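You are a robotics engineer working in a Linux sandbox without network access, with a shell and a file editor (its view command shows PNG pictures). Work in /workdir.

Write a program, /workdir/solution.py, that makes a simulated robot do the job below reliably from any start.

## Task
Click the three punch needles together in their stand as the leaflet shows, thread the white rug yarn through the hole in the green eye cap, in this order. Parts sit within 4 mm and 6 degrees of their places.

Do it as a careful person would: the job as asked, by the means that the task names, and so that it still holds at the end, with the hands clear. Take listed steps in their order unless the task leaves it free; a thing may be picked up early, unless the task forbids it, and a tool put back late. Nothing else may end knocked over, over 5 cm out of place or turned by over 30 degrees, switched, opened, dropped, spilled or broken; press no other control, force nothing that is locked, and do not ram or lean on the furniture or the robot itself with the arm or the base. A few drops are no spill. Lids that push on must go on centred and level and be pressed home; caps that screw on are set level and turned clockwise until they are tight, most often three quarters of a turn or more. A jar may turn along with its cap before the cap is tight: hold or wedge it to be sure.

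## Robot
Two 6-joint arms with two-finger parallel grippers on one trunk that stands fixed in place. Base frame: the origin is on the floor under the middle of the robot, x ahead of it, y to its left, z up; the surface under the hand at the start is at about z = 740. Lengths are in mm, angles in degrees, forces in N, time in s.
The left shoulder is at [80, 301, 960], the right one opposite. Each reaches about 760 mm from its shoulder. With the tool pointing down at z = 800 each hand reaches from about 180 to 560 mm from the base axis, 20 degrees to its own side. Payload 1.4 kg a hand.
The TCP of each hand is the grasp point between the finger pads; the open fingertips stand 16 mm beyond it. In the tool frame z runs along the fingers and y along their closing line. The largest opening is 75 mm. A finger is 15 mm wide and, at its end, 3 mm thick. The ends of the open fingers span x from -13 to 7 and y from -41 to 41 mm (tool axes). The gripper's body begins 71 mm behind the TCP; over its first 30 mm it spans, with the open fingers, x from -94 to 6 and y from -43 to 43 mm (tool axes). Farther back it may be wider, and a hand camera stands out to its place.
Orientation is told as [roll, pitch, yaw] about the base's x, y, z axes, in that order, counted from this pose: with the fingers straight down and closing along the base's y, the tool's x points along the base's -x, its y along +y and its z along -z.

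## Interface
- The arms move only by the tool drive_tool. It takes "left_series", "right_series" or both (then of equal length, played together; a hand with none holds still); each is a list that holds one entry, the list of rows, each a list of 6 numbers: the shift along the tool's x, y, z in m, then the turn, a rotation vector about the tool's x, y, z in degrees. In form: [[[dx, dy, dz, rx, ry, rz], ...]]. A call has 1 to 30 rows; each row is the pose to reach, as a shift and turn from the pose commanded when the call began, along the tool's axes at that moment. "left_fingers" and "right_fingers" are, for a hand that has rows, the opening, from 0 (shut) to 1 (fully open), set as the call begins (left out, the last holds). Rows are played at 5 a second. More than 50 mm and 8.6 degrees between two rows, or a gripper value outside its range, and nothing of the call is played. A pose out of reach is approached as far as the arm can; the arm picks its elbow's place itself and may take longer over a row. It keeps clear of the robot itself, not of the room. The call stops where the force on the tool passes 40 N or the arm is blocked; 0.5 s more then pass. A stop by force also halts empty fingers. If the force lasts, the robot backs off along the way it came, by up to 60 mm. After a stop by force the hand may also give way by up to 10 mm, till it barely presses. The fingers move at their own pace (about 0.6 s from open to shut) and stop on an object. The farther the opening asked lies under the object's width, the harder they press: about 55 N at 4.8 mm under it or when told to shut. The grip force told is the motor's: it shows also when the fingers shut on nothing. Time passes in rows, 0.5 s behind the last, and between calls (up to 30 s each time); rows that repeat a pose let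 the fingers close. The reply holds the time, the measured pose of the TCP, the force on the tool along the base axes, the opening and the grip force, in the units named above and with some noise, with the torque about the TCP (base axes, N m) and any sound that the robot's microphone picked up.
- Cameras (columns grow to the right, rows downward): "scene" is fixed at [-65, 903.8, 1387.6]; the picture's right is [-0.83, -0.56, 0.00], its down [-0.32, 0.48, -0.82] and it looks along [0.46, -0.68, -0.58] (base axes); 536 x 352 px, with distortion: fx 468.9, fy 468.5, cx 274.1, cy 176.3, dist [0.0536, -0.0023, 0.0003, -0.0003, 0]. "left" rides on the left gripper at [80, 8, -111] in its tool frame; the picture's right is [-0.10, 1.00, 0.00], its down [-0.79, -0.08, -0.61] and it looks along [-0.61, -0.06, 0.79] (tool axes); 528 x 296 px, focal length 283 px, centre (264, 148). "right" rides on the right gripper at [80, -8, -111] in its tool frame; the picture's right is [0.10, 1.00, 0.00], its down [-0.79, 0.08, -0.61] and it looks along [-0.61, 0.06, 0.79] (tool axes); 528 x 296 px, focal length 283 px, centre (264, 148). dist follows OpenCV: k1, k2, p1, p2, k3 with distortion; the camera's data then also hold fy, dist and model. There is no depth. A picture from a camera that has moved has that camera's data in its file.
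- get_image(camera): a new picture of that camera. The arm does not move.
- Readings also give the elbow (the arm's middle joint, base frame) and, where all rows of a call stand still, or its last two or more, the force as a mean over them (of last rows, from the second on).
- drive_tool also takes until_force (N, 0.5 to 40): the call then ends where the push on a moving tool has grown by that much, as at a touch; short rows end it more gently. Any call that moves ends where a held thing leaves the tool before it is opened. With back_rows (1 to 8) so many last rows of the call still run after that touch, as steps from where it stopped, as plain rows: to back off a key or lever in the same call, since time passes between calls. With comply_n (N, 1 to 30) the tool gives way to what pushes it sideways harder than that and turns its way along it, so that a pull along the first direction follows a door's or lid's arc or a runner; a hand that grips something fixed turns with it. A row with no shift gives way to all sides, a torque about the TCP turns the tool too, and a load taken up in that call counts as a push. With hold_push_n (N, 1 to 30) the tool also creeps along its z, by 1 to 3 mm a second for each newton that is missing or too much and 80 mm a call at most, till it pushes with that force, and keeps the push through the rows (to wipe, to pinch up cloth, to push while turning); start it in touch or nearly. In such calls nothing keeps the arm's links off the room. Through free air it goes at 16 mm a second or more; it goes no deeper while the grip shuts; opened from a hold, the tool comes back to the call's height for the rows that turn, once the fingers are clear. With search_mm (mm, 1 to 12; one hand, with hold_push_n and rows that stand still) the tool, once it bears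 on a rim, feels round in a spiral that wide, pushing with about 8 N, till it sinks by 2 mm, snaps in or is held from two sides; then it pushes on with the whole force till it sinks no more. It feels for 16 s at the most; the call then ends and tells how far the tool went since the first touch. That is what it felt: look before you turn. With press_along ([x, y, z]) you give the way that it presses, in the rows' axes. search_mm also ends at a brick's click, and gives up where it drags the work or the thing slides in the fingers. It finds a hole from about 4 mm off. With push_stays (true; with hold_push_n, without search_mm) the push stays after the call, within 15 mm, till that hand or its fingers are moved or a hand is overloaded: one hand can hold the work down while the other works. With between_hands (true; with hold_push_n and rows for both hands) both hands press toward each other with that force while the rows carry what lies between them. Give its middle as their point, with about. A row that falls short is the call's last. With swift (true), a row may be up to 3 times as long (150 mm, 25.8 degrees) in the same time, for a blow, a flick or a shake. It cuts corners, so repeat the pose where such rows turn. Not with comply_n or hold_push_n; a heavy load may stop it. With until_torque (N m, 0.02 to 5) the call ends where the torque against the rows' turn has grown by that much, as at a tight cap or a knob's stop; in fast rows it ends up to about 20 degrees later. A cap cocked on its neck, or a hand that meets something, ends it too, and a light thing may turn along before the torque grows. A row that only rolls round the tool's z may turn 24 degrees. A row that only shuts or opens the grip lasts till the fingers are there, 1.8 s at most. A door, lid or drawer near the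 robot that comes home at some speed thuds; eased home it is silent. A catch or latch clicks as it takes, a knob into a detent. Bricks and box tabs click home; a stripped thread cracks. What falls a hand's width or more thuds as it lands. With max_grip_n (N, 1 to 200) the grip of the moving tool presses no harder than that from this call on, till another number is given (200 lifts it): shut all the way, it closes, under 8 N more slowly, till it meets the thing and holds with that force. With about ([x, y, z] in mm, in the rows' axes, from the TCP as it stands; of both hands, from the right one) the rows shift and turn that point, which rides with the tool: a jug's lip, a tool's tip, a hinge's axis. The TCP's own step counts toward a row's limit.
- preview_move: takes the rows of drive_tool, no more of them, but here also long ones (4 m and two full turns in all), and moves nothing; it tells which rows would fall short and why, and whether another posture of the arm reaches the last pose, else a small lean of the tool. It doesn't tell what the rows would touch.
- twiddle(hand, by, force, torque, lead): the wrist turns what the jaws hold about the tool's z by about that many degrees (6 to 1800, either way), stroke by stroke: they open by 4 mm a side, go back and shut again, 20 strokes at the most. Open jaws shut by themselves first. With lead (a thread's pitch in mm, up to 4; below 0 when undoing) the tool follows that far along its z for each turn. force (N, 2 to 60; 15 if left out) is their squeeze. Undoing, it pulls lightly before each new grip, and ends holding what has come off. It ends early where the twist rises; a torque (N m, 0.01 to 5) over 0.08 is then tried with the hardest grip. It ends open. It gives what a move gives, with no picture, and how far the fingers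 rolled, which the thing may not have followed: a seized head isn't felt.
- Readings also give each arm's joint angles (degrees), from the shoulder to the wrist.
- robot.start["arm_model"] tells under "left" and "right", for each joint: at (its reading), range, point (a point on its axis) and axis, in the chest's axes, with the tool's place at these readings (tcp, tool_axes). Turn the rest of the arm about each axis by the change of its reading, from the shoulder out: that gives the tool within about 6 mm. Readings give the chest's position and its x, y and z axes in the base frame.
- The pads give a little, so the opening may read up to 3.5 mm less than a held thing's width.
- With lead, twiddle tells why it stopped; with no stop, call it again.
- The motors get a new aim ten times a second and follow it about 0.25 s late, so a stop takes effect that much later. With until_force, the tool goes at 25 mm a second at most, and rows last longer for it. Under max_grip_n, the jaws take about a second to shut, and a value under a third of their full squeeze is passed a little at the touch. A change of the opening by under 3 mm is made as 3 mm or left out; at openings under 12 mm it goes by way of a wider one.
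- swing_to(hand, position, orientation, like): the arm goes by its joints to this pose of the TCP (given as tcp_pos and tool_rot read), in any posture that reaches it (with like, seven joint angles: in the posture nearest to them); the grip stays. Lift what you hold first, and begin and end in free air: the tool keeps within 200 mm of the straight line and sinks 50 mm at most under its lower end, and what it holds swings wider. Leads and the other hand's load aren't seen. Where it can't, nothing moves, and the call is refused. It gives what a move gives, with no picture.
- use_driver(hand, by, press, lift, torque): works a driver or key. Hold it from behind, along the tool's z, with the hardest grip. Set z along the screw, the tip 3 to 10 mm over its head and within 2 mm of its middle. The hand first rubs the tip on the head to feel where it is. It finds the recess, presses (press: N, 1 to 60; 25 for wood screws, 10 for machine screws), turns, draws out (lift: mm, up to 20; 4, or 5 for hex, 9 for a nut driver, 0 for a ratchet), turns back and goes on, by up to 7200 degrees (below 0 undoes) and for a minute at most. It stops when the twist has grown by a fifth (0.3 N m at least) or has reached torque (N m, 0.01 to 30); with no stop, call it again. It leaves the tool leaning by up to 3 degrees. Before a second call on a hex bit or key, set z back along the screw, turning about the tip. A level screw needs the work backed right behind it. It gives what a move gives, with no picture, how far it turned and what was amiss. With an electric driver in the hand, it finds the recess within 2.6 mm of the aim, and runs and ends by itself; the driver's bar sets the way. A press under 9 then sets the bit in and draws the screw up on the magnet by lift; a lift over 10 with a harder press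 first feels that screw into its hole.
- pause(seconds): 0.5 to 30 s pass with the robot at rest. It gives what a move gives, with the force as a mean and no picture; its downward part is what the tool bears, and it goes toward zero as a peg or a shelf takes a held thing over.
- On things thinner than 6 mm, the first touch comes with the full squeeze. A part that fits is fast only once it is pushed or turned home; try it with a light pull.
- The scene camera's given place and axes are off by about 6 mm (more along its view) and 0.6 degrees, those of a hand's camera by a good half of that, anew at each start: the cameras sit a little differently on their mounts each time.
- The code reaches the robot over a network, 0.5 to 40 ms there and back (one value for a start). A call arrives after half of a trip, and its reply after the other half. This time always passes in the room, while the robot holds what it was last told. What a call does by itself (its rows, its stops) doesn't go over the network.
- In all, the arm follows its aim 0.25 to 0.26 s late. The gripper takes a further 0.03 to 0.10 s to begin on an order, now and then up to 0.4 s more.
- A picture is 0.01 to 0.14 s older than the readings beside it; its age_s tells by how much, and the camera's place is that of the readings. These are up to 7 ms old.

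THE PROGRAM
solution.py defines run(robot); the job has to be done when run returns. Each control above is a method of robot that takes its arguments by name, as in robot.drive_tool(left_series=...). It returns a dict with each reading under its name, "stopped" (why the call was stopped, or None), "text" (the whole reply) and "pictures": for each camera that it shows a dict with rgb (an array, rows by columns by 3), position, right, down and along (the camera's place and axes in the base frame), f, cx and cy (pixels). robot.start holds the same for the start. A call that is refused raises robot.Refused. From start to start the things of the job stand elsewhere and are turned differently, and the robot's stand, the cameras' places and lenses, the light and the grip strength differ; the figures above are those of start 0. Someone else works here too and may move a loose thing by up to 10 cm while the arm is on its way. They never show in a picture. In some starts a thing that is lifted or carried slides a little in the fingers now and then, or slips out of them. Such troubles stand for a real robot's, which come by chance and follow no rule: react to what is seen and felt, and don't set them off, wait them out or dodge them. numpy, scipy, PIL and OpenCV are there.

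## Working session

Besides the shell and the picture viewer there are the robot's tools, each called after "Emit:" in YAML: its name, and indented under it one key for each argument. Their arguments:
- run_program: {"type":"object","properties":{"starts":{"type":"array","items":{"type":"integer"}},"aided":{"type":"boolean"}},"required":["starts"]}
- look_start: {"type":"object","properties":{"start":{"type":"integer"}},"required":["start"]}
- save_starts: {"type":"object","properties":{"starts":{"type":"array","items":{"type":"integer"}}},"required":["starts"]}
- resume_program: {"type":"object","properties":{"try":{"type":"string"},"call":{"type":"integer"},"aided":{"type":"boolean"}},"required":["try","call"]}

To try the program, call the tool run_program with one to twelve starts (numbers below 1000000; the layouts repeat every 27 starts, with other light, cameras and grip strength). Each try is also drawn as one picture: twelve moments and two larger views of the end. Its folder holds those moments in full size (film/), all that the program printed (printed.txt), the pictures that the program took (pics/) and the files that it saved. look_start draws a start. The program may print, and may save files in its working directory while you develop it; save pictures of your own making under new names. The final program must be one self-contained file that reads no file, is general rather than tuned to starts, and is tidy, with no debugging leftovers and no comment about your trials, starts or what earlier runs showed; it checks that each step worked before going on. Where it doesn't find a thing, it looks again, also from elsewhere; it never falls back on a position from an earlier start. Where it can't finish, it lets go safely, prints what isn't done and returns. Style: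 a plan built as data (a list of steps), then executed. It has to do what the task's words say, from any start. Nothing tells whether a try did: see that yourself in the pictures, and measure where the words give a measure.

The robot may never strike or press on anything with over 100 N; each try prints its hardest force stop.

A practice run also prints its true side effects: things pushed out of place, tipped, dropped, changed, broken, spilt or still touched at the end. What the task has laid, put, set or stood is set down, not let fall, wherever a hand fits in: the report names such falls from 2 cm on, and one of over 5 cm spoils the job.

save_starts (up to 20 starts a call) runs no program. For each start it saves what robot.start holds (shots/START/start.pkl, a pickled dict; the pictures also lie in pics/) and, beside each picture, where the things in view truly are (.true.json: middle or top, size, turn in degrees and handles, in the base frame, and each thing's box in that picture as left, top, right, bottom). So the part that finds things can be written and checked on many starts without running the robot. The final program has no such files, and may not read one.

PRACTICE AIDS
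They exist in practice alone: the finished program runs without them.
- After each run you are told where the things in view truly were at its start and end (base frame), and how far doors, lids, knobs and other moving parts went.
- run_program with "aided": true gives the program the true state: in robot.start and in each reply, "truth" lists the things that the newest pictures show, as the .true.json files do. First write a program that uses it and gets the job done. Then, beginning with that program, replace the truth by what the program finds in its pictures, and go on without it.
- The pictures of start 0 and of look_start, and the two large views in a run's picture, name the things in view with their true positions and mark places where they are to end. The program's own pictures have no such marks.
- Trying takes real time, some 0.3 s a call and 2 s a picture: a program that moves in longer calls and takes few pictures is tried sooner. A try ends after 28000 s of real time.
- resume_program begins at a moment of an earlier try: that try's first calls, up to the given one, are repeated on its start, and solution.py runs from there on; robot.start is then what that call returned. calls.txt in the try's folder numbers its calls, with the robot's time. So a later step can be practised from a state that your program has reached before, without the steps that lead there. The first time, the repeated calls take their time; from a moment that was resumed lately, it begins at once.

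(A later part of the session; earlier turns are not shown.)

```bash
cd /workdir && cat src/p0_head.py src/p1_geom.py src/p2_room.py
```

```text
"""Click three punch needles together in their stand and thread the green one."""

import itertools
import math
from dataclasses import dataclass, field

import cv2
import numpy as np
from scipy import ndimage
from scipy.linalg import block_diag
from scipy.sparse.csgraph import dijkstra
from scipy.spatial import ConvexHull
from scipy.spatial.transform import Rotation
# ---------------------------------------------------------------- geometry

TABLE = 740.0
UP = np.array([0.0, 0.0, 1.0])
HANDS = ("left", "right")
SIDE = {"left": 1, "right": -1}
OTHER = {"left": "right", "right": "left"}
TOOL_DOWN = np.diag([-1.0, 1.0, -1.0])
JOINT_LOW = np.array([-148.0, -88, 2, -88, 2, -118])
JOINT_HIGH = np.array([173.0, 118, 175, 88, 178, 118])
UPPER_ARM, FOREARM, WRIST_DROP = 264.0, np.array([245.0, 0, 60]), 74.0
WRIST_TO_TCP = np.array([44.0, 0, 166.3])


def unit(v):
    v = np.asarray(v, float)
    return v / np.maximum(np.linalg.norm(v, axis=-1, keepdims=True), 1e-12)


def norm(v):
    return np.linalg.norm(v, axis=-1)


def wrap(angle, period=360.0):
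    return (angle + period / 2) % period - period / 2


def about(axis, degrees):
    """Rotation matrices about the base's x (0), y (1) or z (2)."""
    a = np.radians(np.asarray(degrees, float))
    i, j = (axis + 1) % 3, (axis + 2) % 3
    R = np.zeros(a.shape + (3, 3))
    R[..., axis, axis] = 1
    R[..., i, i] = R[..., j, j] = np.cos(a)
    R[..., j, i] = np.sin(a)
    R[..., i, j] = -np.sin(a)
    return R


def turn(rotvec):
    """Rotation matrices of rotation vectors in degrees."""
    v = np.radians(rotvec)
    angle = norm(v)[..., None, None] + 1e-12
    K = np.cross(np.eye(3), v[..., None, :]) / angle
    return np.eye(3) + np.sin(angle) * K + (1 - np.cos(angle)) * (K @ K)


def turn_of(R):
    flat = Rotation.from_matrix(R.reshape(-1, 3, 3)).as_rotvec()
    return np.degrees(flat).reshape(R.shape[:-1])


def turn_onto(a, b):
    """The shortest rotation that takes direction a to direction b."""
    a, b = unit(a), unit(b)
    axis = np.cross(a, b)
    return turn(unit(axis) * math.degrees(math.atan2(norm(axis), a @ b)))


def angle_between(a, b):
    return np.degrees(np.arccos(np.clip(np.sum(unit(a) * unit(b), -1), -1, 1)))


def heading(degrees):
    a = np.radians(degrees)
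    return np.stack([np.cos(a), np.sin(a), np.zeros_like(a)], -1)


def bearing(v):
    return np.degrees(np.arctan2(v[..., 1], v[..., 0]))


def frame_along(axis):
    """Rotations whose z is the given axis and whose x is level."""
    z = unit(axis)
    x = unit(np.cross(UP, z + [0, -1e-9, 0]))
    return np.stack([x, np.cross(z, x), z], -1)


def pose(R, p):
    R, p = np.asarray(R, float), np.asarray(p, float)
    T = np.zeros(np.broadcast_shapes(R.shape[:-2], p.shape[:-1]) + (4, 4))
    T[..., :3, :3], T[..., :3, 3], T[..., 3, 3] = R, p, 1
    return T


def rot(T):
    return T[..., :3, :3]


def pos(T):
    return T[..., :3, 3]


def spin(R, v):
    return (R @ np.asarray(v, float)[..., None])[..., 0]


def inverse(T):
    Rt = np.swapaxes(rot(T), -1, -2)
    return pose(Rt, -spin(Rt, pos(T)))


def carry(T, points):
    """Points (n, 3) or a point (3,) taken through one pose or a stack of them."""
    points = np.asarray(points, float)
    if points.ndim == 1:
        return spin(rot(T), points) + pos(T)
    return points @ np.swapaxes(rot(T), -1, -2) + pos(T)[..., None, :]


def shifted(T, v):
    return pose(rot(T), pos(T) + v)


def nudge(v):
    """The pose of a six-vector: shift in mm, rotation vector in degrees."""
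    v = np.asarray(v, float)
    return pose(turn(v[..., 3:]), v[..., :3])


def offset_of(reference, T):
    """The six-vector that nudges reference into T."""
    D = inverse(reference) @ T
    return np.concatenate([pos(D), turn_of(rot(D))], -1)


def at(x=0.0, y=0.0, z=0.0):
    return pose(np.eye(3), [x, y, z])


def blend(A, B, fractions):
    """Poses on the straight way from A to B."""
    f = np.asarray(fractions, float)[:, None]
    return pose(rot(A) @ turn(f * turn_of(rot(A).T @ rot(B))), pos(A) + f * (pos(B) - pos(A)))


def told_rotation(roll_pitch_yaw):
    return Rotation.from_euler("xyz", roll_pitch_yaw, degrees=True).as_matrix() @ TOOL_DOWN


def arm_base(hand):
    return np.array([60.0, 300.0 * SIDE[hand], 960.0])


def arm_chain(hand, q):
    """Shoulder, elbow, wrist pitch joint, wrist centre, wrist frame and tool pose."""
    q, s = np.asarray(q, float), SIDE[hand]
    plane = about(2, -s * q[..., 0])
    shoulder = arm_base(hand) + spin(plane, [20.0, 0, 0])
    elbow = shoulder + spin(plane @ about(1, q[..., 1]), UPPER_ARM * UP)
    pitch = elbow + spin(plane @ about(1, q[..., 1] + q[..., 2] - 90), FOREARM)
    link = plane @ about(1, q[..., 1] + q[..., 2] + q[..., 3] - 180)
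    wrist = pitch - spin(link, WRIST_DROP * UP)
    R = link @ about(0, s * (q[..., 4] - 90)) @ about(2, s * q[..., 5]) @ TOOL_DOWN
    return shoulder, elbow, pitch, wrist, link, pose(R, wrist + spin(R, WRIST_TO_TCP))


def forward(hand, q):
    return arm_chain(hand, q)[-1]


def jacobian(hand, q):
    """Tool shift (m) and turn (rad) in base axes for each radian of each joint."""
    T, moved = forward(hand, q), forward(hand, q + 0.01 * np.eye(6))
    change = np.hstack([(pos(moved) - pos(T)) / 1000, np.radians(turn_of(rot(moved) @ rot(T).T))])
    return change.T / np.radians(0.01)


def weight_torques(hand, q):
    """The torque of the arm's own weight on each joint, N m."""
    shoulder, elbow, pitch, wrist, link, tool = arm_chain(hand, q)
    masses = [(1.47, (shoulder + elbow) / 2), (0.98, (elbow + pitch) / 2),
              (0.47, (pitch + wrist) / 2 + 20 * link[..., :, 0]), (0.4, wrist), (0.7, carry(tool, [-40, 0, -100]))]
    axes = [link[..., :, 1]] * 3 + [SIDE[hand] * link[..., :, 0], -SIDE[hand] * tool[..., :3, 2]]
    torques = [np.zeros(np.shape(q)[:-1])]
    for j, (axis, origin) in enumerate(zip(axes, (shoulder, elbow, pitch, wrist, wrist))):
        lever = sum(mass * (place - origin) for mass, place in masses[j:])
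        torques.append(9.81e-3 * (axis[..., 1] * lever[..., 0] - axis[..., 0] * lever[..., 1]))
    return np.stack(torques, -1)


def solve_joints(hand, T):
    """Joint angles for tool poses, elbow up; NaN where the pose is out of reach."""
    s = SIDE[hand]
    w = pos(T) - spin(rot(T), WRIST_TO_TCP) - arm_base(hand)
    azimuth = bearing(w)
    M = about(2, -azimuth) @ rot(T) @ TOOL_DOWN
    pitch = np.arctan2(M[..., 0, 2], M[..., 2, 2])
    pitch = np.where(pitch > 2.2, pitch - 2 * np.pi, pitch)
    side = np.degrees(-np.arcsin(np.clip(M[..., 1, 2], -1, 1)))
    roll = np.degrees(np.arctan2(M[..., 1, 0], M[..., 1, 1]))
    out = np.hypot(w[..., 0], w[..., 1]) - 20 + WRIST_DROP * np.sin(pitch)
    high = w[..., 2] + WRIST_DROP * np.cos(pitch)
    fore = norm(FOREARM)
    c = (out**2 + high**2 - UPPER_ARM**2 - fore**2) / (2 * UPPER_ARM * fore)
    bend = np.arccos(np.where(np.abs(c) <= 1, c, np.nan))
    q2 = np.degrees(np.arctan2(out, high) - np.arctan2(fore * np.sin(bend), UPPER_ARM + fore * np.cos(bend)))
    q3 = np.degrees(bend + math.atan2(FOREARM[2], FOREARM[0]))
    return np.stack([-s * azimuth, q2, q3, np.degrees(pitch) + 180 - q2 - q3, 90 + s * side, s * roll], -1)


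def joint_room(q):
    """Degrees left to the nearest joint limit or to a stretched or folded wrist or elbow."""
    low = np.maximum(JOINT_LOW, [-110, -60, 26, -88, 8, -118])
    high = np.minimum(JOINT_HIGH, [110, 118, 170, 88, 172, 118])
    return np.nan_to_num(np.minimum(q - low, high - q).min(-1), nan=-99.0)
# ---------------------------------------------------------------- clearance

@dataclass
class Box:
    place: np.ndarray
    size: np.ndarray

    def distance(self, points):
        d = np.abs((points - pos(self.place)) @ rot(self.place)) - np.asarray(self.size) / 2
        return norm(np.maximum(d, 0)) + np.minimum(d.max(-1), 0)

    def bounds(self):
        return pos(self.place), norm(np.asarray(self.size)) / 2


@dataclass
class Rod:
    start: np.ndarray
    end: np.ndarray
    radius: float

    def distance(self, points):
        along = self.end - self.start
        t = np.clip((points - self.start) @ along / max(along @ along, 1e-9), 0, 1)
        return norm(points - self.start - t[..., None] * along) - self.radius

    def bounds(self):
        return (self.start + self.end) / 2, norm(self.end - self.start) / 2 + self.radius


@dataclass
class Lathe:
    """A stack of cylinders (low, high, radius) about the z of its place."""
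    place: np.ndarray
    stages: np.ndarray

    def distance(self, points):
        local = (points - pos(self.place)) @ rot(self.place)
        low, high, radius = self.stages.T
        out = np.hypot(local[..., :1], local[..., 1:2]) - radius
        along = np.maximum(low - local[..., 2:], local[..., 2:] - high)
        return (np.hypot(np.maximum(out, 0), np.maximum(along, 0)) + np.minimum(np.maximum(out, along), 0)).min(-1)

    def bounds(self):
        return pos(self.place), math.hypot(np.abs(self.stages[:, :2]).max(), self.stages[:, 2].max())


FINGER_SECTIONS = (  # z, least and greatest x, thickness
    (15.2, -8.3, 5.8, 2.6), (9, -12.5, 6.3, 3.4), (1, -18, 6.8, 4.4), (-7, -23, 7.3, 5.4), (-15, -28, 7.6, 6.5),
    (-26, -36, 7.6, 11.3), (-40, -46, 7.6, 17.3), (-52, -66, 7.6, 22), (-62, -94, 7.6, 23))


def gripper_balls(hand, gap):
    """Balls (x, y, z, radius) that outline the gripper in its tool frame."""
    balls = []
    for z, back, front, thick in FINGER_SECTIONS:
        for x in np.linspace(back, front, 2 + int((front - back) / (10 if z > -20 else 20))):
            balls += [(x, s * (gap / 2 + y), z, 0) for s in (-1, 1) for y in (0, thick)]
    for x, y in itertools.product((-82, -57, -31, -6), (-31, -10, 10, 31)):
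        balls += [(x, y, -74, 13), (x, y, -88, 13)]
    balls += [(-44, 0, z, 31) for z in (-115, -145, -175)]
    balls += [(x, 8 * SIDE[hand], -115, 7) for x in (0, 20, 40, 60)]
    balls += [(88, 8 * SIDE[hand], -121, 22)]
    return np.array(balls, float)


def link_balls(hand, q):
    """Centres and radii of balls that outline the arm's links, from the wrist to the shoulder."""
    shoulder, elbow, pitch, wrist, link, _ = arm_chain(hand, q)
    centres = [wrist + spin(link, [x, 0, 0]) for x in (45.0, 75.0)] + [wrist, (wrist + pitch) / 2, pitch]
    centres += [pitch + f * (elbow - pitch) for f in (0.2, 0.4, 0.6, 0.8, 1)]
    centres += [shoulder + f * (elbow - shoulder) for f in (0.75, 0.5)]
    return np.stack(centres, -2), np.array([42.0, 42, 38, 38, 46, 42, 42, 44, 50, 60, 45, 45])


def arm_shapes(hand, q, tool, gap):
    """An arm as an obstacle to the other one."""
    shoulder, elbow, pitch, wrist, link, _ = arm_chain(hand, q)
    camera = carry(tool, [88, 8 * SIDE[hand], -121])
    return [Rod(shoulder, elbow, 55), Rod(elbow, pitch, 56), Rod(pitch, wrist, 46),
            Rod(wrist, wrist + spin(link, [70.0, 0, 0]), 46), Rod(wrist, carry(tool, [-44, 0, -120]), 33),
            Rod(carry(tool, [-20, 0, -115]), camera, 8), Rod(camera, camera, 22)] + finger_boxes(tool, gap)


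def finger_boxes(tool, gap):
    boxes = [Box(tool @ at(-44, 0, -80), np.array([100, max(86, gap + 46), 38]))]
    for (z0, *_), (z1, back, front, thick) in zip(FINGER_SECTIONS, FINGER_SECTIONS[1:]):
        size = np.array([front - back, gap + 2 * thick, z0 - z1])
        boxes.append(Box(tool @ at((back + front) / 2, 0, (z0 + z1) / 2), size))
    return boxes


TRUNK = [Box(at(z=817), np.array([320.0, 870, 66])), *(Rod(arm_base(hand) - 120 * UP, arm_base(hand), 50) for hand in HANDS)]


def clearance(points, radii, obstacles, reach=60.0):
    """Distance of each ball to the obstacles, up to reach."""
    flat = points.reshape(-1, 3)
    room, sizes = np.full(len(flat), float(reach)), np.resize(radii, len(flat))
    squares = np.sum(flat**2, -1)
    for shape in obstacles:
        centre, size = shape.bounds()
        near = squares - 2 * flat @ centre + centre @ centre < (size + reach + sizes) ** 2
        if near.any():
            room[near] = np.minimum(room[near], shape.distance(flat[near]) - sizes[near])
    return room.reshape(points.shape[:-1])


def body_room(hand, q, balls):
    """How far an arm with these balls at its hand stays from the robot's trunk and its own upper arm."""
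    shoulder, elbow, *_, tool = arm_chain(hand, q)
    links, radii = link_balls(hand, q)
    balls = balls[(balls[:, 3] > 0) | (np.arange(len(balls)) % 5 == 0)]
    points, radii = np.concatenate([carry(tool, balls[:, :3]), links[..., :-2, :]], -2), np.append(balls[:, 3], radii[:-2])
    way, along = (points - shoulder[..., None, :])[..., :-6, :], unit(elbow - shoulder)[..., None, :]
    beside = norm(way - np.clip(np.sum(way * along, -1, keepdims=True), 0, UPPER_ARM) * along) - radii[:-6] - 55
    return np.minimum(clearance(points, radii, TRUNK, 30).min(-1), beside.min(-1))
```

```bash
cd /workdir && cat src/p3_sight.py src/p4_things.py
```

```text
# ---------------------------------------------------------------- pictures and outlines

COLOURS = ("red", "blue", "green")
TINT_MIX = {"red": (1, -1.75, 0.75), "green": (-0.7, 1, -0.3), "blue": (-0.74, -0.26, 1),
            "grey": (-1, 0, 1), "black": (-1, -0.3, 0.5)}
TINT_LEVEL = {"red": 0.30, "green": 0.16, "blue": 0.22}
EDGE_NOISE, EDGE_SHIFT, EDGE_SWELL = 0.45, 0.12, 0.35


def tint(rgb, colour):
    """How far a pixel departs from wood toward a colour; linear in the pixel."""
    return rgb @ np.array(TINT_MIX[colour], np.float32)


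def lookup(image, pixels):
    """Values of an image at fractional pixels."""
    flat = np.asarray(pixels, np.float32).reshape(-1, 2)
    padded = np.zeros((-(-len(flat) // 256) * 256, 2), np.float32)
    padded[:len(flat)] = flat
    values = cv2.remap(image, padded.reshape(-1, 256, 2), None, cv2.INTER_LINEAR, borderMode=cv2.BORDER_REPLICATE)
    return values.reshape((len(padded),) + image.shape[2:])[:len(flat)].reshape(np.shape(pixels)[:-1] + image.shape[2:])


class Picture:
    """One camera picture with its lens; camera axes are right, down, along."""

    def __init__(self, data, camera):
        self.camera = camera
        self.rgb = np.asarray(data["rgb"], np.float32)
        self.f = np.array([data["f"], data.get("fy", data["f"])], float)
        self.centre = np.array([data["cx"], data["cy"]], float) - 0.5
        if "dist" in data:
            K = np.array([[self.f[0], 0, self.centre[0]], [0, self.f[1], self.centre[1]], [0, 0, 1]])
            self.rgb = cv2.undistort(self.rgb, K, np.array(data["dist"], float))
        u, _, vt = np.linalg.svd(np.column_stack([data["right"], data["down"], data["along"]]))
        self.told = pose(u @ vt, data["position"])
        self.place = self.told
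        self.size = np.array(self.rgb.shape[1::-1])
        self.postures, self.gap, self.screens, self.maps = {}, 0.0, [], {}
        self.found, self.missed = {}, []

    def pixel(self, points):
        """Pixels of points in the camera's frame."""
        return points[..., :2] / np.maximum(points[..., 2:], 1.0) * self.f + self.centre

    def local(self, points):
        return (points - pos(self.place)) @ rot(self.place)

    def project(self, points):
        return self.pixel(self.local(points))

    def ray(self, pixels):
        """Unit directions in the base frame."""
        xy = (np.asarray(pixels, float) - self.centre) / self.f
        return unit(np.concatenate([xy, np.ones_like(xy[..., :1])], -1)) @ rot(self.place).T

    def on_level(self, pixels, height):
        d, eye = self.ray(pixels), pos(self.place)
        return eye + d * ((height - eye[2]) / np.minimum(d[..., 2], -1e-3))[..., None]

    def shows(self, points, margin=2.0):
        """Which points are in the picture and not behind the camera's own gripper."""
        points = self.local(points)
        uv = self.pixel(points)
        seen = (points[..., 2] > 20) & (uv > margin).all(-1) & (uv < self.size - 1 - margin).all(-1)
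        for planes in self.screens:
            seen &= ~behind(planes, points)
        return seen

    def likeness(self, colour):
        """For each pixel, from 0 to 1, how much it looks like a colour."""
        if colour not in self.maps:
            rgb = cv2.GaussianBlur(self.rgb, (0, 0), 0.6)
            bright = rgb.max(-1) + 25
            share = tint(rgb, colour) / bright
            if colour == "grey":
                around = cv2.medianBlur(np.clip(-255 * share, 25, 255).astype(np.uint8), 21) / np.float32(255)
                value = 1.25 * (1 - (rgb.max(-1) - rgb.min(-1)) / bright / around)
            elif colour == "black":
                value = (150 - bright) / 50
            else:
                if colour == "red":
                    share = np.minimum(share, 1.5 * (rgb[..., 0] - rgb[..., 2]) / bright)
                value = share / TINT_LEVEL[colour] / 2
            self.maps[colour] = np.clip(value, 0, 1).astype(np.float32)
        return self.maps[colour]

    def sample(self, colour, points):
        return lookup(self.likeness(colour), self.project(points))

    def blobs(self, colour):
        """Centre and area of each patch of a colour."""
        mask = cv2.morphologyEx((self.likeness(colour) > 0.5).astype(np.uint8), cv2.MORPH_CLOSE, np.ones((3, 3)))
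        count, _, stats, centres = cv2.connectedComponentsWithStats(mask)
        return [(centres[i], stats[i, 4]) for i in range(1, count) if stats[i, 4] >= 8]


def behind(planes, points):
    """Whether the lines from the origin to the points pass through a convex body."""
    rate = points @ planes[:, :3].T
    limit = -planes[:, 3] / np.where(np.abs(rate) < 1e-9, 1e-9, rate)
    return np.where(rate < 0, limit, 0).max(-1) < np.minimum(np.where(rate >= 0, limit, 1).min(-1), 1)


def gripper_screens(mount, gap):
    """The fingers and their rail as convex bodies in the frame of their camera."""
    finger = np.array([(6.5, 0, 16), (-9, 0, 16), (6.5, 3.2, 16), (-9, 3.2, 16), (-43, 0, -35), (8, 0, -48),
                       (8, 21.5, -48), (-50, 18, -42), (-94, 0, -63), (-94, 23, -63), (8, 0, -63), (8, 23, -63)])
    bodies = [(finger + [0, gap / 2 - 0.3, 0]) * [1, side, 1] for side in (-1, 1)]
    bodies.append(np.array(list(itertools.product((-94, 9), (-max(44, gap / 2 + 24), max(44, gap / 2 + 24)), (-57, -95)))))
    return [np.unique(ConvexHull(carry(inverse(mount), body)).equations.round(5), axis=0) for body in bodies]


def hidden_by(shapes, eye, points):
    """Which points have one of the shapes between them and the eye."""
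    hidden = np.zeros(len(points), bool)
    if len(points):
        way = unit(eye - points)
        samples = points[:, None] + way[:, None] * np.geomspace(2, 220, 26)[:, None]
        for shape in shapes:
            centre, size = shape.bounds()
            along = np.maximum(np.sum((centre - points) * way, -1), 0)
            near = norm(points + along[:, None] * way - centre) < size
            if near.any():
                hidden[near] |= shape.distance(samples[near]).min(-1) < -0.4
    return hidden


@dataclass
class Drum:
    """A coloured cylinder about a thing's z: solid, a painted band, a bare rod, a flat disc or a hole in one."""
    colour: str
    low: float
    high: float
    radius: float
    kind: str = "solid"
    at: tuple = (0.0, 0.0)

    def outline(self, eye):
        """Points and tangents of the colour's border seen from eye, and points inside it."""
        origin = np.array([*self.at, 0.0])
        eye = eye - origin
        facing = math.degrees(math.atan2(eye[1], eye[0]))
        half = math.degrees(math.acos(min(1.0, self.radius / max(math.hypot(eye[0], eye[1]), 1e-6))))
        angles = facing + np.arange(-174.0, 180, 12)
        front = np.abs(angles - facing) < half
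        points, tangents = [np.zeros((0, 3))], [np.zeros((0, 3))]
        for z, sign in ((self.high, 1), (self.low, -1)):
            if self.kind in ("disc", "hole"):
                keep = np.full(len(angles), sign > 0)
            elif self.kind == "solid" and sign * (eye[2] - z) > 0:
                keep = ~front
            else:
                keep = front & (self.kind != "rod")
            points.append(heading(angles[keep]) * self.radius + z * UP)
            tangents.append(heading(angles[keep] + 90))
        if self.high - self.low > 2 and half > 15:
            heights = np.linspace(self.low, self.high, 2 + max(2, int((self.high - self.low) / 2.2)))[1:-1]
            for side in (-half, half):
                points.append(heading(facing + side) * self.radius + heights[:, None] * UP)
                tangents.append(np.tile(UP, (len(heights), 1)))
        points, tangents = np.vstack(points), np.vstack(tangents)
        inside = np.where(tangents[:, 2:] > 0, points * UP, (self.low + self.high) / 2 * UP)
        if self.kind == "band":
            inside += 0.9 * points * [1, 1, 0] * (tangents[:, 2:] == 0)
        if self.kind == "hole":
            inside = 2 * points - inside
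        return points + origin, tangents, inside + origin

    def patches(self):
        """Middles of small patches of the surface, and their normals times their areas."""
        ring = heading(np.arange(0, 360, 90 if self.kind == "rod" else 30))
        count = max(1, round((self.high - self.low) / 4))
        heights = self.low + (np.arange(count) + 0.5) * (self.high - self.low) / count
        points = [ring * self.radius * (0.3 if self.kind == "rod" else 1) + z * UP for z in heights]
        areas = [ring * 2 * np.pi * self.radius * (self.high - self.low) / count / len(ring)] * count
        for (z, sign), share in itertools.product(((self.high, 1), (self.low, -1)), (0.5, 0.87)):
            if self.kind == "solid":
                points.append(ring * self.radius * share + z * UP)
                areas.append(np.tile(sign * UP * np.pi * self.radius**2 / 2 / len(ring), (len(ring), 1)))
        return np.vstack(points), np.vstack(areas)


@dataclass
class Seam:
    """A fixed piece of outline."""
    colour: str
    points: np.ndarray
    tangents: np.ndarray
    inside: np.ndarray

    def outline(self, eye):
        return self.points, self.tangents, self.inside


def finger_seam(gap):
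    """The edges of the two fingers that their camera sees against the table, in the tool frame."""
    tip, heel, pad = (5.6, 0, 14.9), (-8.1, 0, 14.9), (-41.2, 0, -35)
    outer, kink, root = (5.6, 2.35, 14.9), (7.6, 6.1, -14.4), (7.4, 20.5, -48)
    lines = [(outer, kink, 6, (0, -1, 0)), (kink, root, 10, (0, -1, 0)), (tip, outer, 2, (0, 0, -1))]
    if gap > 30:
        lines += [(tip, heel, 3, (0, 1, -1)), (heel, pad, 12, (0, 1, 0))]
    rows = []
    for side, (a, b, count, inward) in itertools.product((-1, 1), lines):
        way = np.subtract(b, a)
        for point in a + np.linspace(0, 1, count + 2)[1:-1, None] * way + [0, gap / 2, 0]:
            rows.append(np.array([point, unit(way), point + inward]) * [1, side, 1])
    return Seam("black", *np.swapaxes(rows, 0, 1))


def steepest_fall(profiles, steps, span):
    """Where each profile falls most steeply, to a fraction of a pixel, and by how much."""
    smooth = ndimage.gaussian_filter1d(profiles, 1.2, axis=1, mode="nearest")
    fall = -np.gradient(smooth, axis=1)
    score = np.where(np.abs(steps) <= span, fall * (1 - 0.3 * (steps / span) ** 2), -1e9)
    peak = score.argmax(1)
    rows = np.arange(len(peak))[:, None]
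    near = np.clip(peak[:, None] + np.arange(-4, 5), 0, len(steps) - 1)
    weight = np.maximum(fall[rows, near] - 0.35 * fall[rows, peak[:, None]], 0) + 1e-9
    where = np.sum(weight * steps[near], 1) / weight.sum(1)
    return where, smooth[rows[:, 0], near[:, 0]] - smooth[rows[:, 0], near[:, -1]]


class Edges:
    """Where one picture shows the outline of a thing, looked for within span pixels of a guessed place."""

    def __init__(self, picture, place, pieces, span, shapes=()):
        self.picture = picture
        outlines = [piece.outline(carry(inverse(place), pos(picture.place))) for piece in pieces]
        points, tangents, inside = (np.vstack(part) for part in zip(*outlines))
        owner = np.repeat(np.arange(len(pieces)), [len(outline[0]) for outline in outlines])
        beside = carry(place, points + 1.2 * unit(points - inside))
        seen = picture.shows(carry(place, points), 3) & picture.shows(beside, 1)
        seen[seen] = ~hidden_by(shapes, pos(picture.place), carry(place, points[seen]))
        points, tangents, inside, owner = points[seen], tangents[seen], inside[seen], owner[seen]
        uv = picture.project(carry(place, points))
        normals = unit(picture.project(carry(place, points + 0.1 * tangents)) - uv)[:, ::-1] * [1, -1]
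        normals *= np.sign(np.sum(normals * (uv - picture.project(carry(place, inside))), -1))[:, None]
        steps = np.arange(-span - 3, span + 3.01, 0.5)
        where, good = np.zeros(len(uv)), np.zeros(len(uv), bool)
        for k in np.unique(owner):
            own, colour = owner == k, pieces[k].colour
            rgb = lookup(picture.rgb, uv[own, None] + steps[:, None] * normals[own, None])
            where[own], drop = steepest_fall(tint(rgb, colour), steps, span)
            within = uv[own, None] + (where[own, None, None] - [[0.7], [2]]) * normals[own, None]
            good[own] = ((drop > 4 + 0.07 * lookup(picture.rgb, within[:, 1]).max(-1))
                         & (lookup(picture.likeness(colour), within).max(-1) > 0.25))
        self.looked = len(points)
        self.points, self.normals, self.owner = points[good], normals[good], np.eye(len(pieces))[owner[good]]
        self.offsets = (np.sum(uv * normals, -1) + where)[good]

    def misses(self, place):
        return np.sum(self.picture.project(carry(place, self.points)) * self.normals, -1) - self.offsets

    def hits(self, place):
        return int(np.sum(np.abs(self.misses(place)) < 1.1))

    def equations(self, place, scale):
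        """Information and pull on a nudge of the thing; errors common to its edges are allowed for."""
        relative = inverse(self.picture.place) @ place
        X, miss = carry(relative, self.points), self.misses(place)
        slope = self.normals * self.picture.f / X[:, 2:]
        slope = np.column_stack([slope, -np.sum(slope * X[:, :2], -1) / X[:, 2]]) @ rot(relative)
        J = np.hstack([slope, np.radians(np.cross(self.points, slope)),
                       EDGE_SHIFT * self.normals, EDGE_SWELL * self.owner])
        weight = 1 / (1 + (miss / scale) ** 2) ** 2 / EDGE_NOISE**2
        H, g = J.T @ (J * weight[:, None]), -J.T @ (weight * miss)
        gain = H[:6, 6:] @ np.linalg.inv(H[6:, 6:] + np.eye(len(g) - 6))
        return H[:6, :6] - gain @ H[6:, :6], g[:6] - gain @ g[6:]


def information(*spreads):
    return np.diag(1 / np.square(np.array(spreads, float)))


def fit_outline(trace, guess, prior, spans):
    """Refine a place; trace(place, span) gives a list of Edges and prior is the information on the guess."""
    place, traced = guess, []
    for span in spans:
        traced = trace(place, span)
        for scale in (span, max(span / 2, 1.2), max(span / 3, 1.2)):
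            H, g = (sum(part) for part in zip(*(edges.equations(place, scale) for edges in traced)))
            place = place @ nudge(np.linalg.solve(H + prior, g - prior @ offset_of(guess, place)))
    return place, traced


class Sighting:
    """A thing's pose in a camera's frame as one picture tells it."""

    def __init__(self, edges, place):
        H, g = edges.equations(place, 1.2)
        values, vectors = np.linalg.eigh(H)
        values = np.sqrt(np.maximum(values, 1e-7))
        self.root, self.aim = (vectors * values).T, vectors.T @ g / values
        self.relative = inverse(edges.picture.place) @ place
        self.hits, self.looked = edges.hits(place), edges.looked

    def residuals(self, relative):
        return offset_of(self.relative, relative) @ self.root.T - self.aim
# ---------------------------------------------------------------- the things of the job

STAND_SIZE = np.array([240.0, 90.0, 46.0])
STAND_TOP = TABLE + STAND_SIZE[2]
BLOCK_SIZE = np.array([160.0, 48.0, 40.0])
HOLES = {"red": (-75.0, 8.0), "blue": (0.0, 8.0), "green": (75.0, 8.0)}
NEEDLE = {"red": 27.0, "blue": 31.0, "green": 34.0}
KINDS = ("point", "handle", "cap")
EYE_CENTRE, EYE_RADIUS = 13.0, 5.5


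@dataclass
class Thing:
    """A rigid thing: what the cameras look for and the room it takes; its z is up when assembled."""
    name: str
    kind: str
    colour: str
    drums: list
    stages: np.ndarray = None

    def shape(self, place):
        if self.stages is None:
            return Box(place @ at(z=-STAND_SIZE[2] / 2), STAND_SIZE)
        return Lathe(place, self.stages)

    def middles(self):
        return np.array([(*drum.at, (drum.low + drum.high) / 2) for drum in self.drums])

    def trace(self, picture, place, span, shapes=()):
        own = [] if self.stages is None else [Lathe(place, self.stages + [0.4, -0.4, -0.8])]
        return Edges(picture, place, self.drums, span, [*shapes, *own])

    def lowest(self, place):
        """The height of its lowest point."""
        rise = place[..., 2, 2, None]
        low, high, radius = self.stages.T
        return place[..., 2, 3] + (np.minimum(low * rise, high * rise) - radius * np.sqrt(1.000001 - rise**2)).min(-1)


def make_part(kind, colour):
    if kind == "point":
        tip = -7 - NEEDLE[colour]
        drums = [Drum(colour, -6.8, 6.8, 7.6), Drum("grey", tip + 2, -8, 1.5, "rod"), Drum("grey", 8, 16, 3, "rod")]
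        stages = [(tip, -7, 1.5), (-7, 7, 8), (7, 17, 3)]
    elif kind == "handle":
        drums = [Drum(colour, -6.5, 9.5, 9.8, "band"), Drum(colour, -36.5, -32.3, 14.4, "band")]
        stages = [(-45, -40, 7), (-40, -36.5, 11), (-36.5, -32.3, 14.4), (-32.3, -26, 11), (-26, -6.5, 8.6),
                  (-6.5, 9.5, 9.8), (9.5, 31, 8.4), (31, 38, 11.5), (38, 45, 5)]
    else:
        drums = [Drum(colour, -6.5, 6.5, 11.8)]
        stages = [(-6.5, 6.5, 12), (6.5, 19.5, 1.5)]
    return Thing(f"{colour} {kind}", kind, colour, drums, np.array(stages, float))


PARTS = {part.name: part for part in (make_part(kind, colour) for kind in KINDS for colour in COLOURS)}
STAND = Thing("stand", "stand", "", [Drum(colour, 0, 0, radius, kind, HOLES[colour]) for colour in COLOURS
                                     for radius, kind in ((18, "disc"), (9, "hole"))])
THINGS = {"stand": STAND, **PARTS}


def part_balls(part, place):
    """Balls that cover a part."""
    balls = []
    for low, high, radius in part.stages:
        inset = min(radius, (high - low) / 2)
        for z in np.linspace(low + inset, high - inset, 1 + int((high - low) / 7)):
            if radius < 1.6 * inset:
                balls.append((0, 0, z, radius))
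            else:
                balls += [(*heading(a)[:2] * (radius - inset), z, inset) for a in range(0, 360, 45)]
    balls = np.array(balls, float)
    return np.column_stack([carry(place, balls[:, :3]), balls[:, 3]])
```

```bash
cd /workdir && cat src/p5_belief.py src/p6_arm.py
```

```text
# ---------------------------------------------------------------- estimating where everything is

ARM_ERRORS = {  # mean and spread of what makes a tool lie off its reading
    "base": ((0, 0, -3, 0, -0.9, 0), (12, 5, 5, 0.5, 0.5, 0.5)),
    "zero": ((0, 0, 0, 0, 0, 0), (0.6, 0.6, 0.5, 2.6, 2, 2.6)),
    "bend": ((0, 0.03, 0.04, 0.4, 0.6, 0.07), (0.001, 0.03, 0.03, 0.25, 0.25, 0.1)),
    "flange": ((0, 0, 0, 0, 0, 0), (1, 1, 1, 0.3, 0.3, 0.3)),
    "drift": ((0, 0, 0, 0, 0, 0), (0.4, 0.4, 0.4, 0.08, 0.08, 0.08)),
}
SCENE_SPREAD = (8, 8, 12, 0.8, 0.8, 0.8)


class Belief:
    """One Gaussian over the errors of the arms and the scene camera and the places of the things."""

    def __init__(self, scene_told, mounts):
        self.mean, self.cov = np.zeros(0), np.zeros((0, 0))
        self.slots, self.frames, self.mounts = {}, {}, mounts
        for hand, (error, (mean, spread)) in itertools.product(HANDS, ARM_ERRORS.items()):
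            self.renew((hand, error), spread, mean)
        self.put("scene", scene_told, SCENE_SPREAD)

    def renew(self, key, spread, mean=0.0):
        if key not in self.slots:
            self.slots[key] = slice(len(self.mean), len(self.mean) + 6)
            self.mean, self.cov = np.append(self.mean, np.zeros(6)), block_diag(self.cov, np.eye(6))
        slot = self.slots[key]
        self.mean[slot] = mean
        self.cov[slot, :] = self.cov[:, slot] = 0
        self.cov[slot, slot] = np.diag(np.square(spread))

    def put(self, name, relative, spread, parent=None):
        """Start afresh on a thing, at a pose in the frame of its parent: the base, a hand or a thing."""
        self.frames[name] = parent, relative
        self.renew(name, spread)

    def loosen(self, key, spread):
        self.cov[self.slots[key], self.slots[key]] += np.diag(np.square(spread))

    def travel(self, hand, degrees):
        """An arm's local error fades as it moves on."""
        keep, slot = math.exp(-degrees / 60), self.slots[hand, "drift"]
        self.mean[slot] *= keep
        self.cov[slot, :] *= keep
        self.cov[:, slot] *= keep
        self.loosen((hand, "drift"), np.multiply(ARM_ERRORS["drift"][1], math.sqrt(1 - keep**2)))

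    def tool(self, hand, q, x=None):
        """The true pose of a tool at joint angles q."""
        base, zero, bend, flange, drift = ((self.mean if x is None else x)[..., self.slots[hand, error]]
                                           for error in ARM_ERRORS)
        foot = at(*arm_base(hand))
        bent = forward(hand, q + zero + bend * weight_torques(hand, q))
        return foot @ nudge(base) @ inverse(foot) @ bent @ nudge(flange + drift)

    def relative(self, name, x=None):
        return self.frames[name][1] @ nudge((self.mean if x is None else x)[..., self.slots[name]])

    def place(self, name, postures, x=None, known=None):
        known = {} if known is None else known
        if name not in known:
            if name in HANDS:
                known[name] = self.tool(name, postures[name], x)
            elif self.frames[name][0] is None:
                known[name] = self.relative(name, x)
            else:
                known[name] = self.place(self.frames[name][0], postures, x, known) @ self.relative(name, x)
        return known[name]

    def camera(self, picture, x=None, known=None):
        return self.place(picture.camera, picture.postures, x, known) @ self.mounts.get(picture.camera, np.eye(4))

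    def trials(self, x):
        return x + 1e-3 * np.vstack([np.zeros(len(x)), np.eye(len(x))])

    def spread_between(self, poses):
        """Covariance of a nudge of the first pose, given the poses of all trial states."""
        J = offset_of(poses[0], poses[1:]).T / 1e-3
        return J @ self.cov @ J.T

    def doubts(self, picture, names):
        """For each thing, the covariance of its pose as seen from the picture's camera."""
        x, known = self.trials(self.mean), {}
        back = inverse(self.camera(picture, x, known))
        return {name: self.spread_between(back @ self.place(name, picture.postures, x, known)) for name in names}

    def absorb(self, views, shake=0.3, rounds=2):
        """Take in pictures with their sightings; shake scales the error that each picture has on its own."""
        size, x = len(self.mean), self.mean.copy()
        prior = np.linalg.inv(self.cov)
        own = shake * np.array(ARM_ERRORS["drift"][1])
        shakes = np.zeros((len(views), 6))
        for turn_number in range(rounds):
            H, g, eliminated = prior.copy(), prior @ (self.mean - x), []
            for (picture, sightings), now in zip(views, shakes):
                trial, known = self.trials(np.concatenate([x, now])), {}
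                back = inverse(self.camera(picture, trial, known) @ nudge(trial[:, size:] * own))
                A, b = block_diag(np.zeros((size, size)), np.eye(6)), np.concatenate([np.zeros(size), -now])
                for name, sighting in sightings.items():
                    r = sighting.residuals(back @ self.place(name, picture.postures, trial, known))
                    J = (r[1:] - r[0]).T / 1e-3
                    weight = 1 / (1 + r[0] @ r[0] / 30) if turn_number > rounds // 2 - 1 else 1.0
                    A, b = A + weight * J.T @ J, b - weight * J.T @ r[0]
                solved = np.linalg.solve(A[size:, size:], np.column_stack([A[size:, :size], b[size:]]))
                H += A[:size, :size] - A[:size, size:] @ solved[:, :size]
                g += b[:size] - A[:size, size:] @ solved[:, size]
                eliminated.append(solved)
            step = np.linalg.solve(H, g)
            x += step
            shakes += [solved[:, size] - solved[:, :size] @ step for solved in eliminated]
        self.mean, self.cov = x, np.linalg.inv((H + H.T) / 2)
        for (picture, _), now in zip(views, shakes):
            picture.place = self.camera(picture) @ nudge(now * own)
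# ---------------------------------------------------------------- moving an arm

DEAD_BAND = np.array([0.25, 0.85, 0.48, 0.46, 0.39, 0.39])  # degrees by which friction holds a joint off its aim
PLAY = np.array([0.19, 0.06, 0.02, 0.04, 0.08, 0.08])  # degrees of slack behind the motor
SCATTER = 0.12  # degrees by which a short step of a joint misses
STIFFNESS = np.radians([75.0, 75, 75, 15, 11, 11])  # N m for each degree
FULL_GAP = 75.0


class Trouble(Exception):
    """A step did not work out."""


class Arm:
    """Drives one arm along true paths, making up for the friction and slack of its joints."""

    def __init__(self, robot, hand, belief):
        self.robot, self.hand, self.belief = robot, hand, belief
        self.slack = np.zeros(6)
        self.read(robot.start)
        self.aim = self.motor.copy()
        self.opening = self.gap

    def read(self, reply):
        def reading(name):
            return reply[f"{self.hand}_{name}"]

        self.told = pose(told_rotation(reading("tool_rot")), reading("tcp_pos"))
        self.motor = np.delete(reading("joint angles"), 2)
        self.sharpen(self.told)
        self.gap = reading("finger_gap")
        self.force = np.array(reply.get(f"{self.hand}_mean force") or reading("ft_force"))
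        self.torque = np.array(reading("ft_torque"))
        self.text = reply["text"]

    def sharpen(self, told):
        """A told pose gives the joint angles more finely than their own readings."""
        exact = solve_joints(self.hand, told)
        if np.all(np.abs(exact - self.motor) < 0.6):
            self.motor = exact

    @property
    def q(self):
        return self.motor - self.slack

    @property
    def tool(self):
        return self.belief.tool(self.hand, self.q)

    def joints_for(self, T, near=None):
        """Joint angles that put the true tool at poses T; NaN where there are none."""
        q = np.broadcast_to(self.q if near is None else near, T.shape[:-2] + (6,))
        for _ in range(3):
            found = solve_joints(self.hand, T @ inverse(self.belief.tool(self.hand, q)) @ forward(self.hand, q))
            q = np.where(np.isnan(found), q, found)
        return found

    def send(self, aims, **options):
        """Play joint aims as rows."""
        before = self.motor
        moves = offset_of(forward(self.hand, self.aim), forward(self.hand, aims)) * [1e-3, 1e-3, 1e-3, 1, 1, 1]
        reply = self.robot.drive_tool(**{f"{self.hand}_series": [moves.tolist()]}, **options)
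        self.read(reply)
        self.slack = np.clip(self.slack + self.motor - before, -PLAY, PLAY)
        self.belief.travel(self.hand, np.abs(self.motor - before).sum())
        self.aim = aims[-1].copy()
        if reply["stopped"] or "out of reach" in self.text:
            self.aim = self.motor.copy()
            raise Trouble(f"the {self.hand} arm stopped short: {(reply['stopped'] or 'out of reach')[:90]}")

    def follow(self, path, free=True, **options):
        """Take the joints through a path, a row for each of its points; free says that it ends in free air."""
        for begin in range(0, len(path), 29):
            lead = np.clip(self.aim - self.q, -DEAD_BAND - PLAY, DEAD_BAND + PLAY)
            turning, run, aims = self.q, np.zeros(6), []
            for q in path[begin:begin + 29]:
                step = np.where(np.abs(q - turning) > 0.03, q - turning, 0)
                lead = np.where(step != 0, np.sign(step) * (DEAD_BAND + PLAY), lead)
                run = np.where(step * run < 0, step, run + step)
                turning = turning + step
                aims.append(turning + lead)
            self.send(np.array(aims + aims[-1:]), **options)
            self.slack = np.where(np.abs(run) > 0.6, np.sign(run) * PLAY, self.slack)
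            if free and norm(self.force) < 8:
                off = self.motor + (np.abs(run) > 0.6) * np.sign(run) * DEAD_BAND - self.aim
                usual = np.where(np.abs(run) > 0.6, 0.3, DEAD_BAND + 0.3)
                self.aim += off - np.clip(off, -usual, usual)

    def paced(self, path, pace):
        """Rows along a finely divided joint path, easing in and out; pace is the longest step in mm."""
        tools = forward(self.hand, path)
        steps = offset_of(tools[:-1], tools[1:])
        effort = np.max([norm(steps[:, :3]) / pace, norm(steps[:, 3:]) / min(5.8, 0.4 * pace),
                         np.abs(np.diff(path, axis=0)).max(-1) / 8], 0)
        done = np.concatenate([[0], np.cumsum(effort + 1e-9)])
        count = int(done[-1] + 1.5) + 1
        speed = np.minimum(1, np.minimum(np.arange(count) + 0.8, np.arange(count)[::-1] + 0.8) / 2)
        marks = np.cumsum(speed) / speed.sum() * done[-1]
        return np.column_stack([np.interp(marks, done, angles) for angles in path.T])

    def swing(self, stations, pace=32.0):
        """Go by the joints through the given postures."""
        rows, last = [], self.q
        for q in stations:
            rows.append(self.paced(np.linspace(last, q, 24), pace))
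            last = q
        self.follow(np.vstack(rows))

    def slide(self, *goals, pace=12.0, **options):
        """Take the tool along straight lines through true poses."""
        rows, last = [], self.tool
        for goal in goals:
            path = self.joints_for(blend(last, goal, np.linspace(0, 1, 16)))
            if not joint_room(path[1:]).min() > -1.5:
                raise Trouble(f"the {self.hand} arm cannot reach along that line")
            rows.append(self.paced(path, pace))
            last = goal
        self.follow(np.vstack(rows), **options)

    def miss(self, goal, point):
        """The shift of a point of the tool and the turn, in base axes, that are still missing to a true pose."""
        return np.concatenate([carry(goal, point) - carry(self.tool, point), turn_of(rot(goal) @ rot(self.tool).T)])

    def rates(self, point):
        """Shift of a point of the tool (mm) and turn (degrees) in base axes for a degree of each joint."""
        J = jacobian(self.hand, self.q)
        lever = spin(rot(self.tool), point)
        return np.vstack([np.radians(1000 * J[:3] + np.cross(J[3:].T, lever).T), J[3:]])

    def creep(self, goal, point=(0, 0, 0)):
        """One short step toward a true pose, by as few joints as will do, since each one that moves adds scatter."""
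        weights = np.array([1, 1, 0.6, 0.7, 0.7, 0.5])
        J, miss = self.rates(point) * weights[:, None], self.miss(goal, point) * weights
        used = np.array(list(itertools.product((0, 1), repeat=6)))
        steps = np.linalg.pinv(J * used[:, None]) @ miss * used
        step = steps[np.argmin(norm(steps @ J.T - miss) ** 2 + used @ (SCATTER * norm(J.T)) ** 2)]
        way, lead = np.sign(step), self.aim - self.motor
        lead = np.where(way * lead > 0.6 * DEAD_BAND, lead, way * DEAD_BAND)
        self.send(np.where(step != 0, self.q + step + way * PLAY + lead, self.aim)[None])

    def settle(self, goal, point=(0, 0, 0), within=0.6, tries=6):
        """Creep on until a point of the tool is where a true pose has it."""
        for _ in range(tries):
            if norm(self.miss(goal, point) * [1, 1, 0.6, 0.4, 0.4, 0.3]) < within:
                break
            self.creep(goal, point)

    def lean(self, force, goal, point):
        """One step toward pressing straight down with a force at a point of the tool, which keeps the goal's attitude."""
        J = self.rates(point)
        torque = np.degrees(J[:3].T @ np.clip(self.force - force * UP, -5, 5)) / 1000
        upright = np.linalg.solve(J, self.miss(goal, point) * [0, 0, 0, 0.5, 0.5, 0.5])
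        aims = np.linspace(self.aim, self.aim + 0.7 * torque / STIFFNESS + upright, 4)
        self.send(aims[[1, 2, 3, 3, 3, 3]])

    def hold_still(self, rows=3, **options):
        self.send(np.tile(self.aim, (rows, 1)), **options)

    def set_fingers(self, opening, **options):
        self.opening = opening
        self.hold_still(1, **{f"{self.hand}_fingers": float(np.clip(opening / FULL_GAP, 0, 1))}, **options)
```

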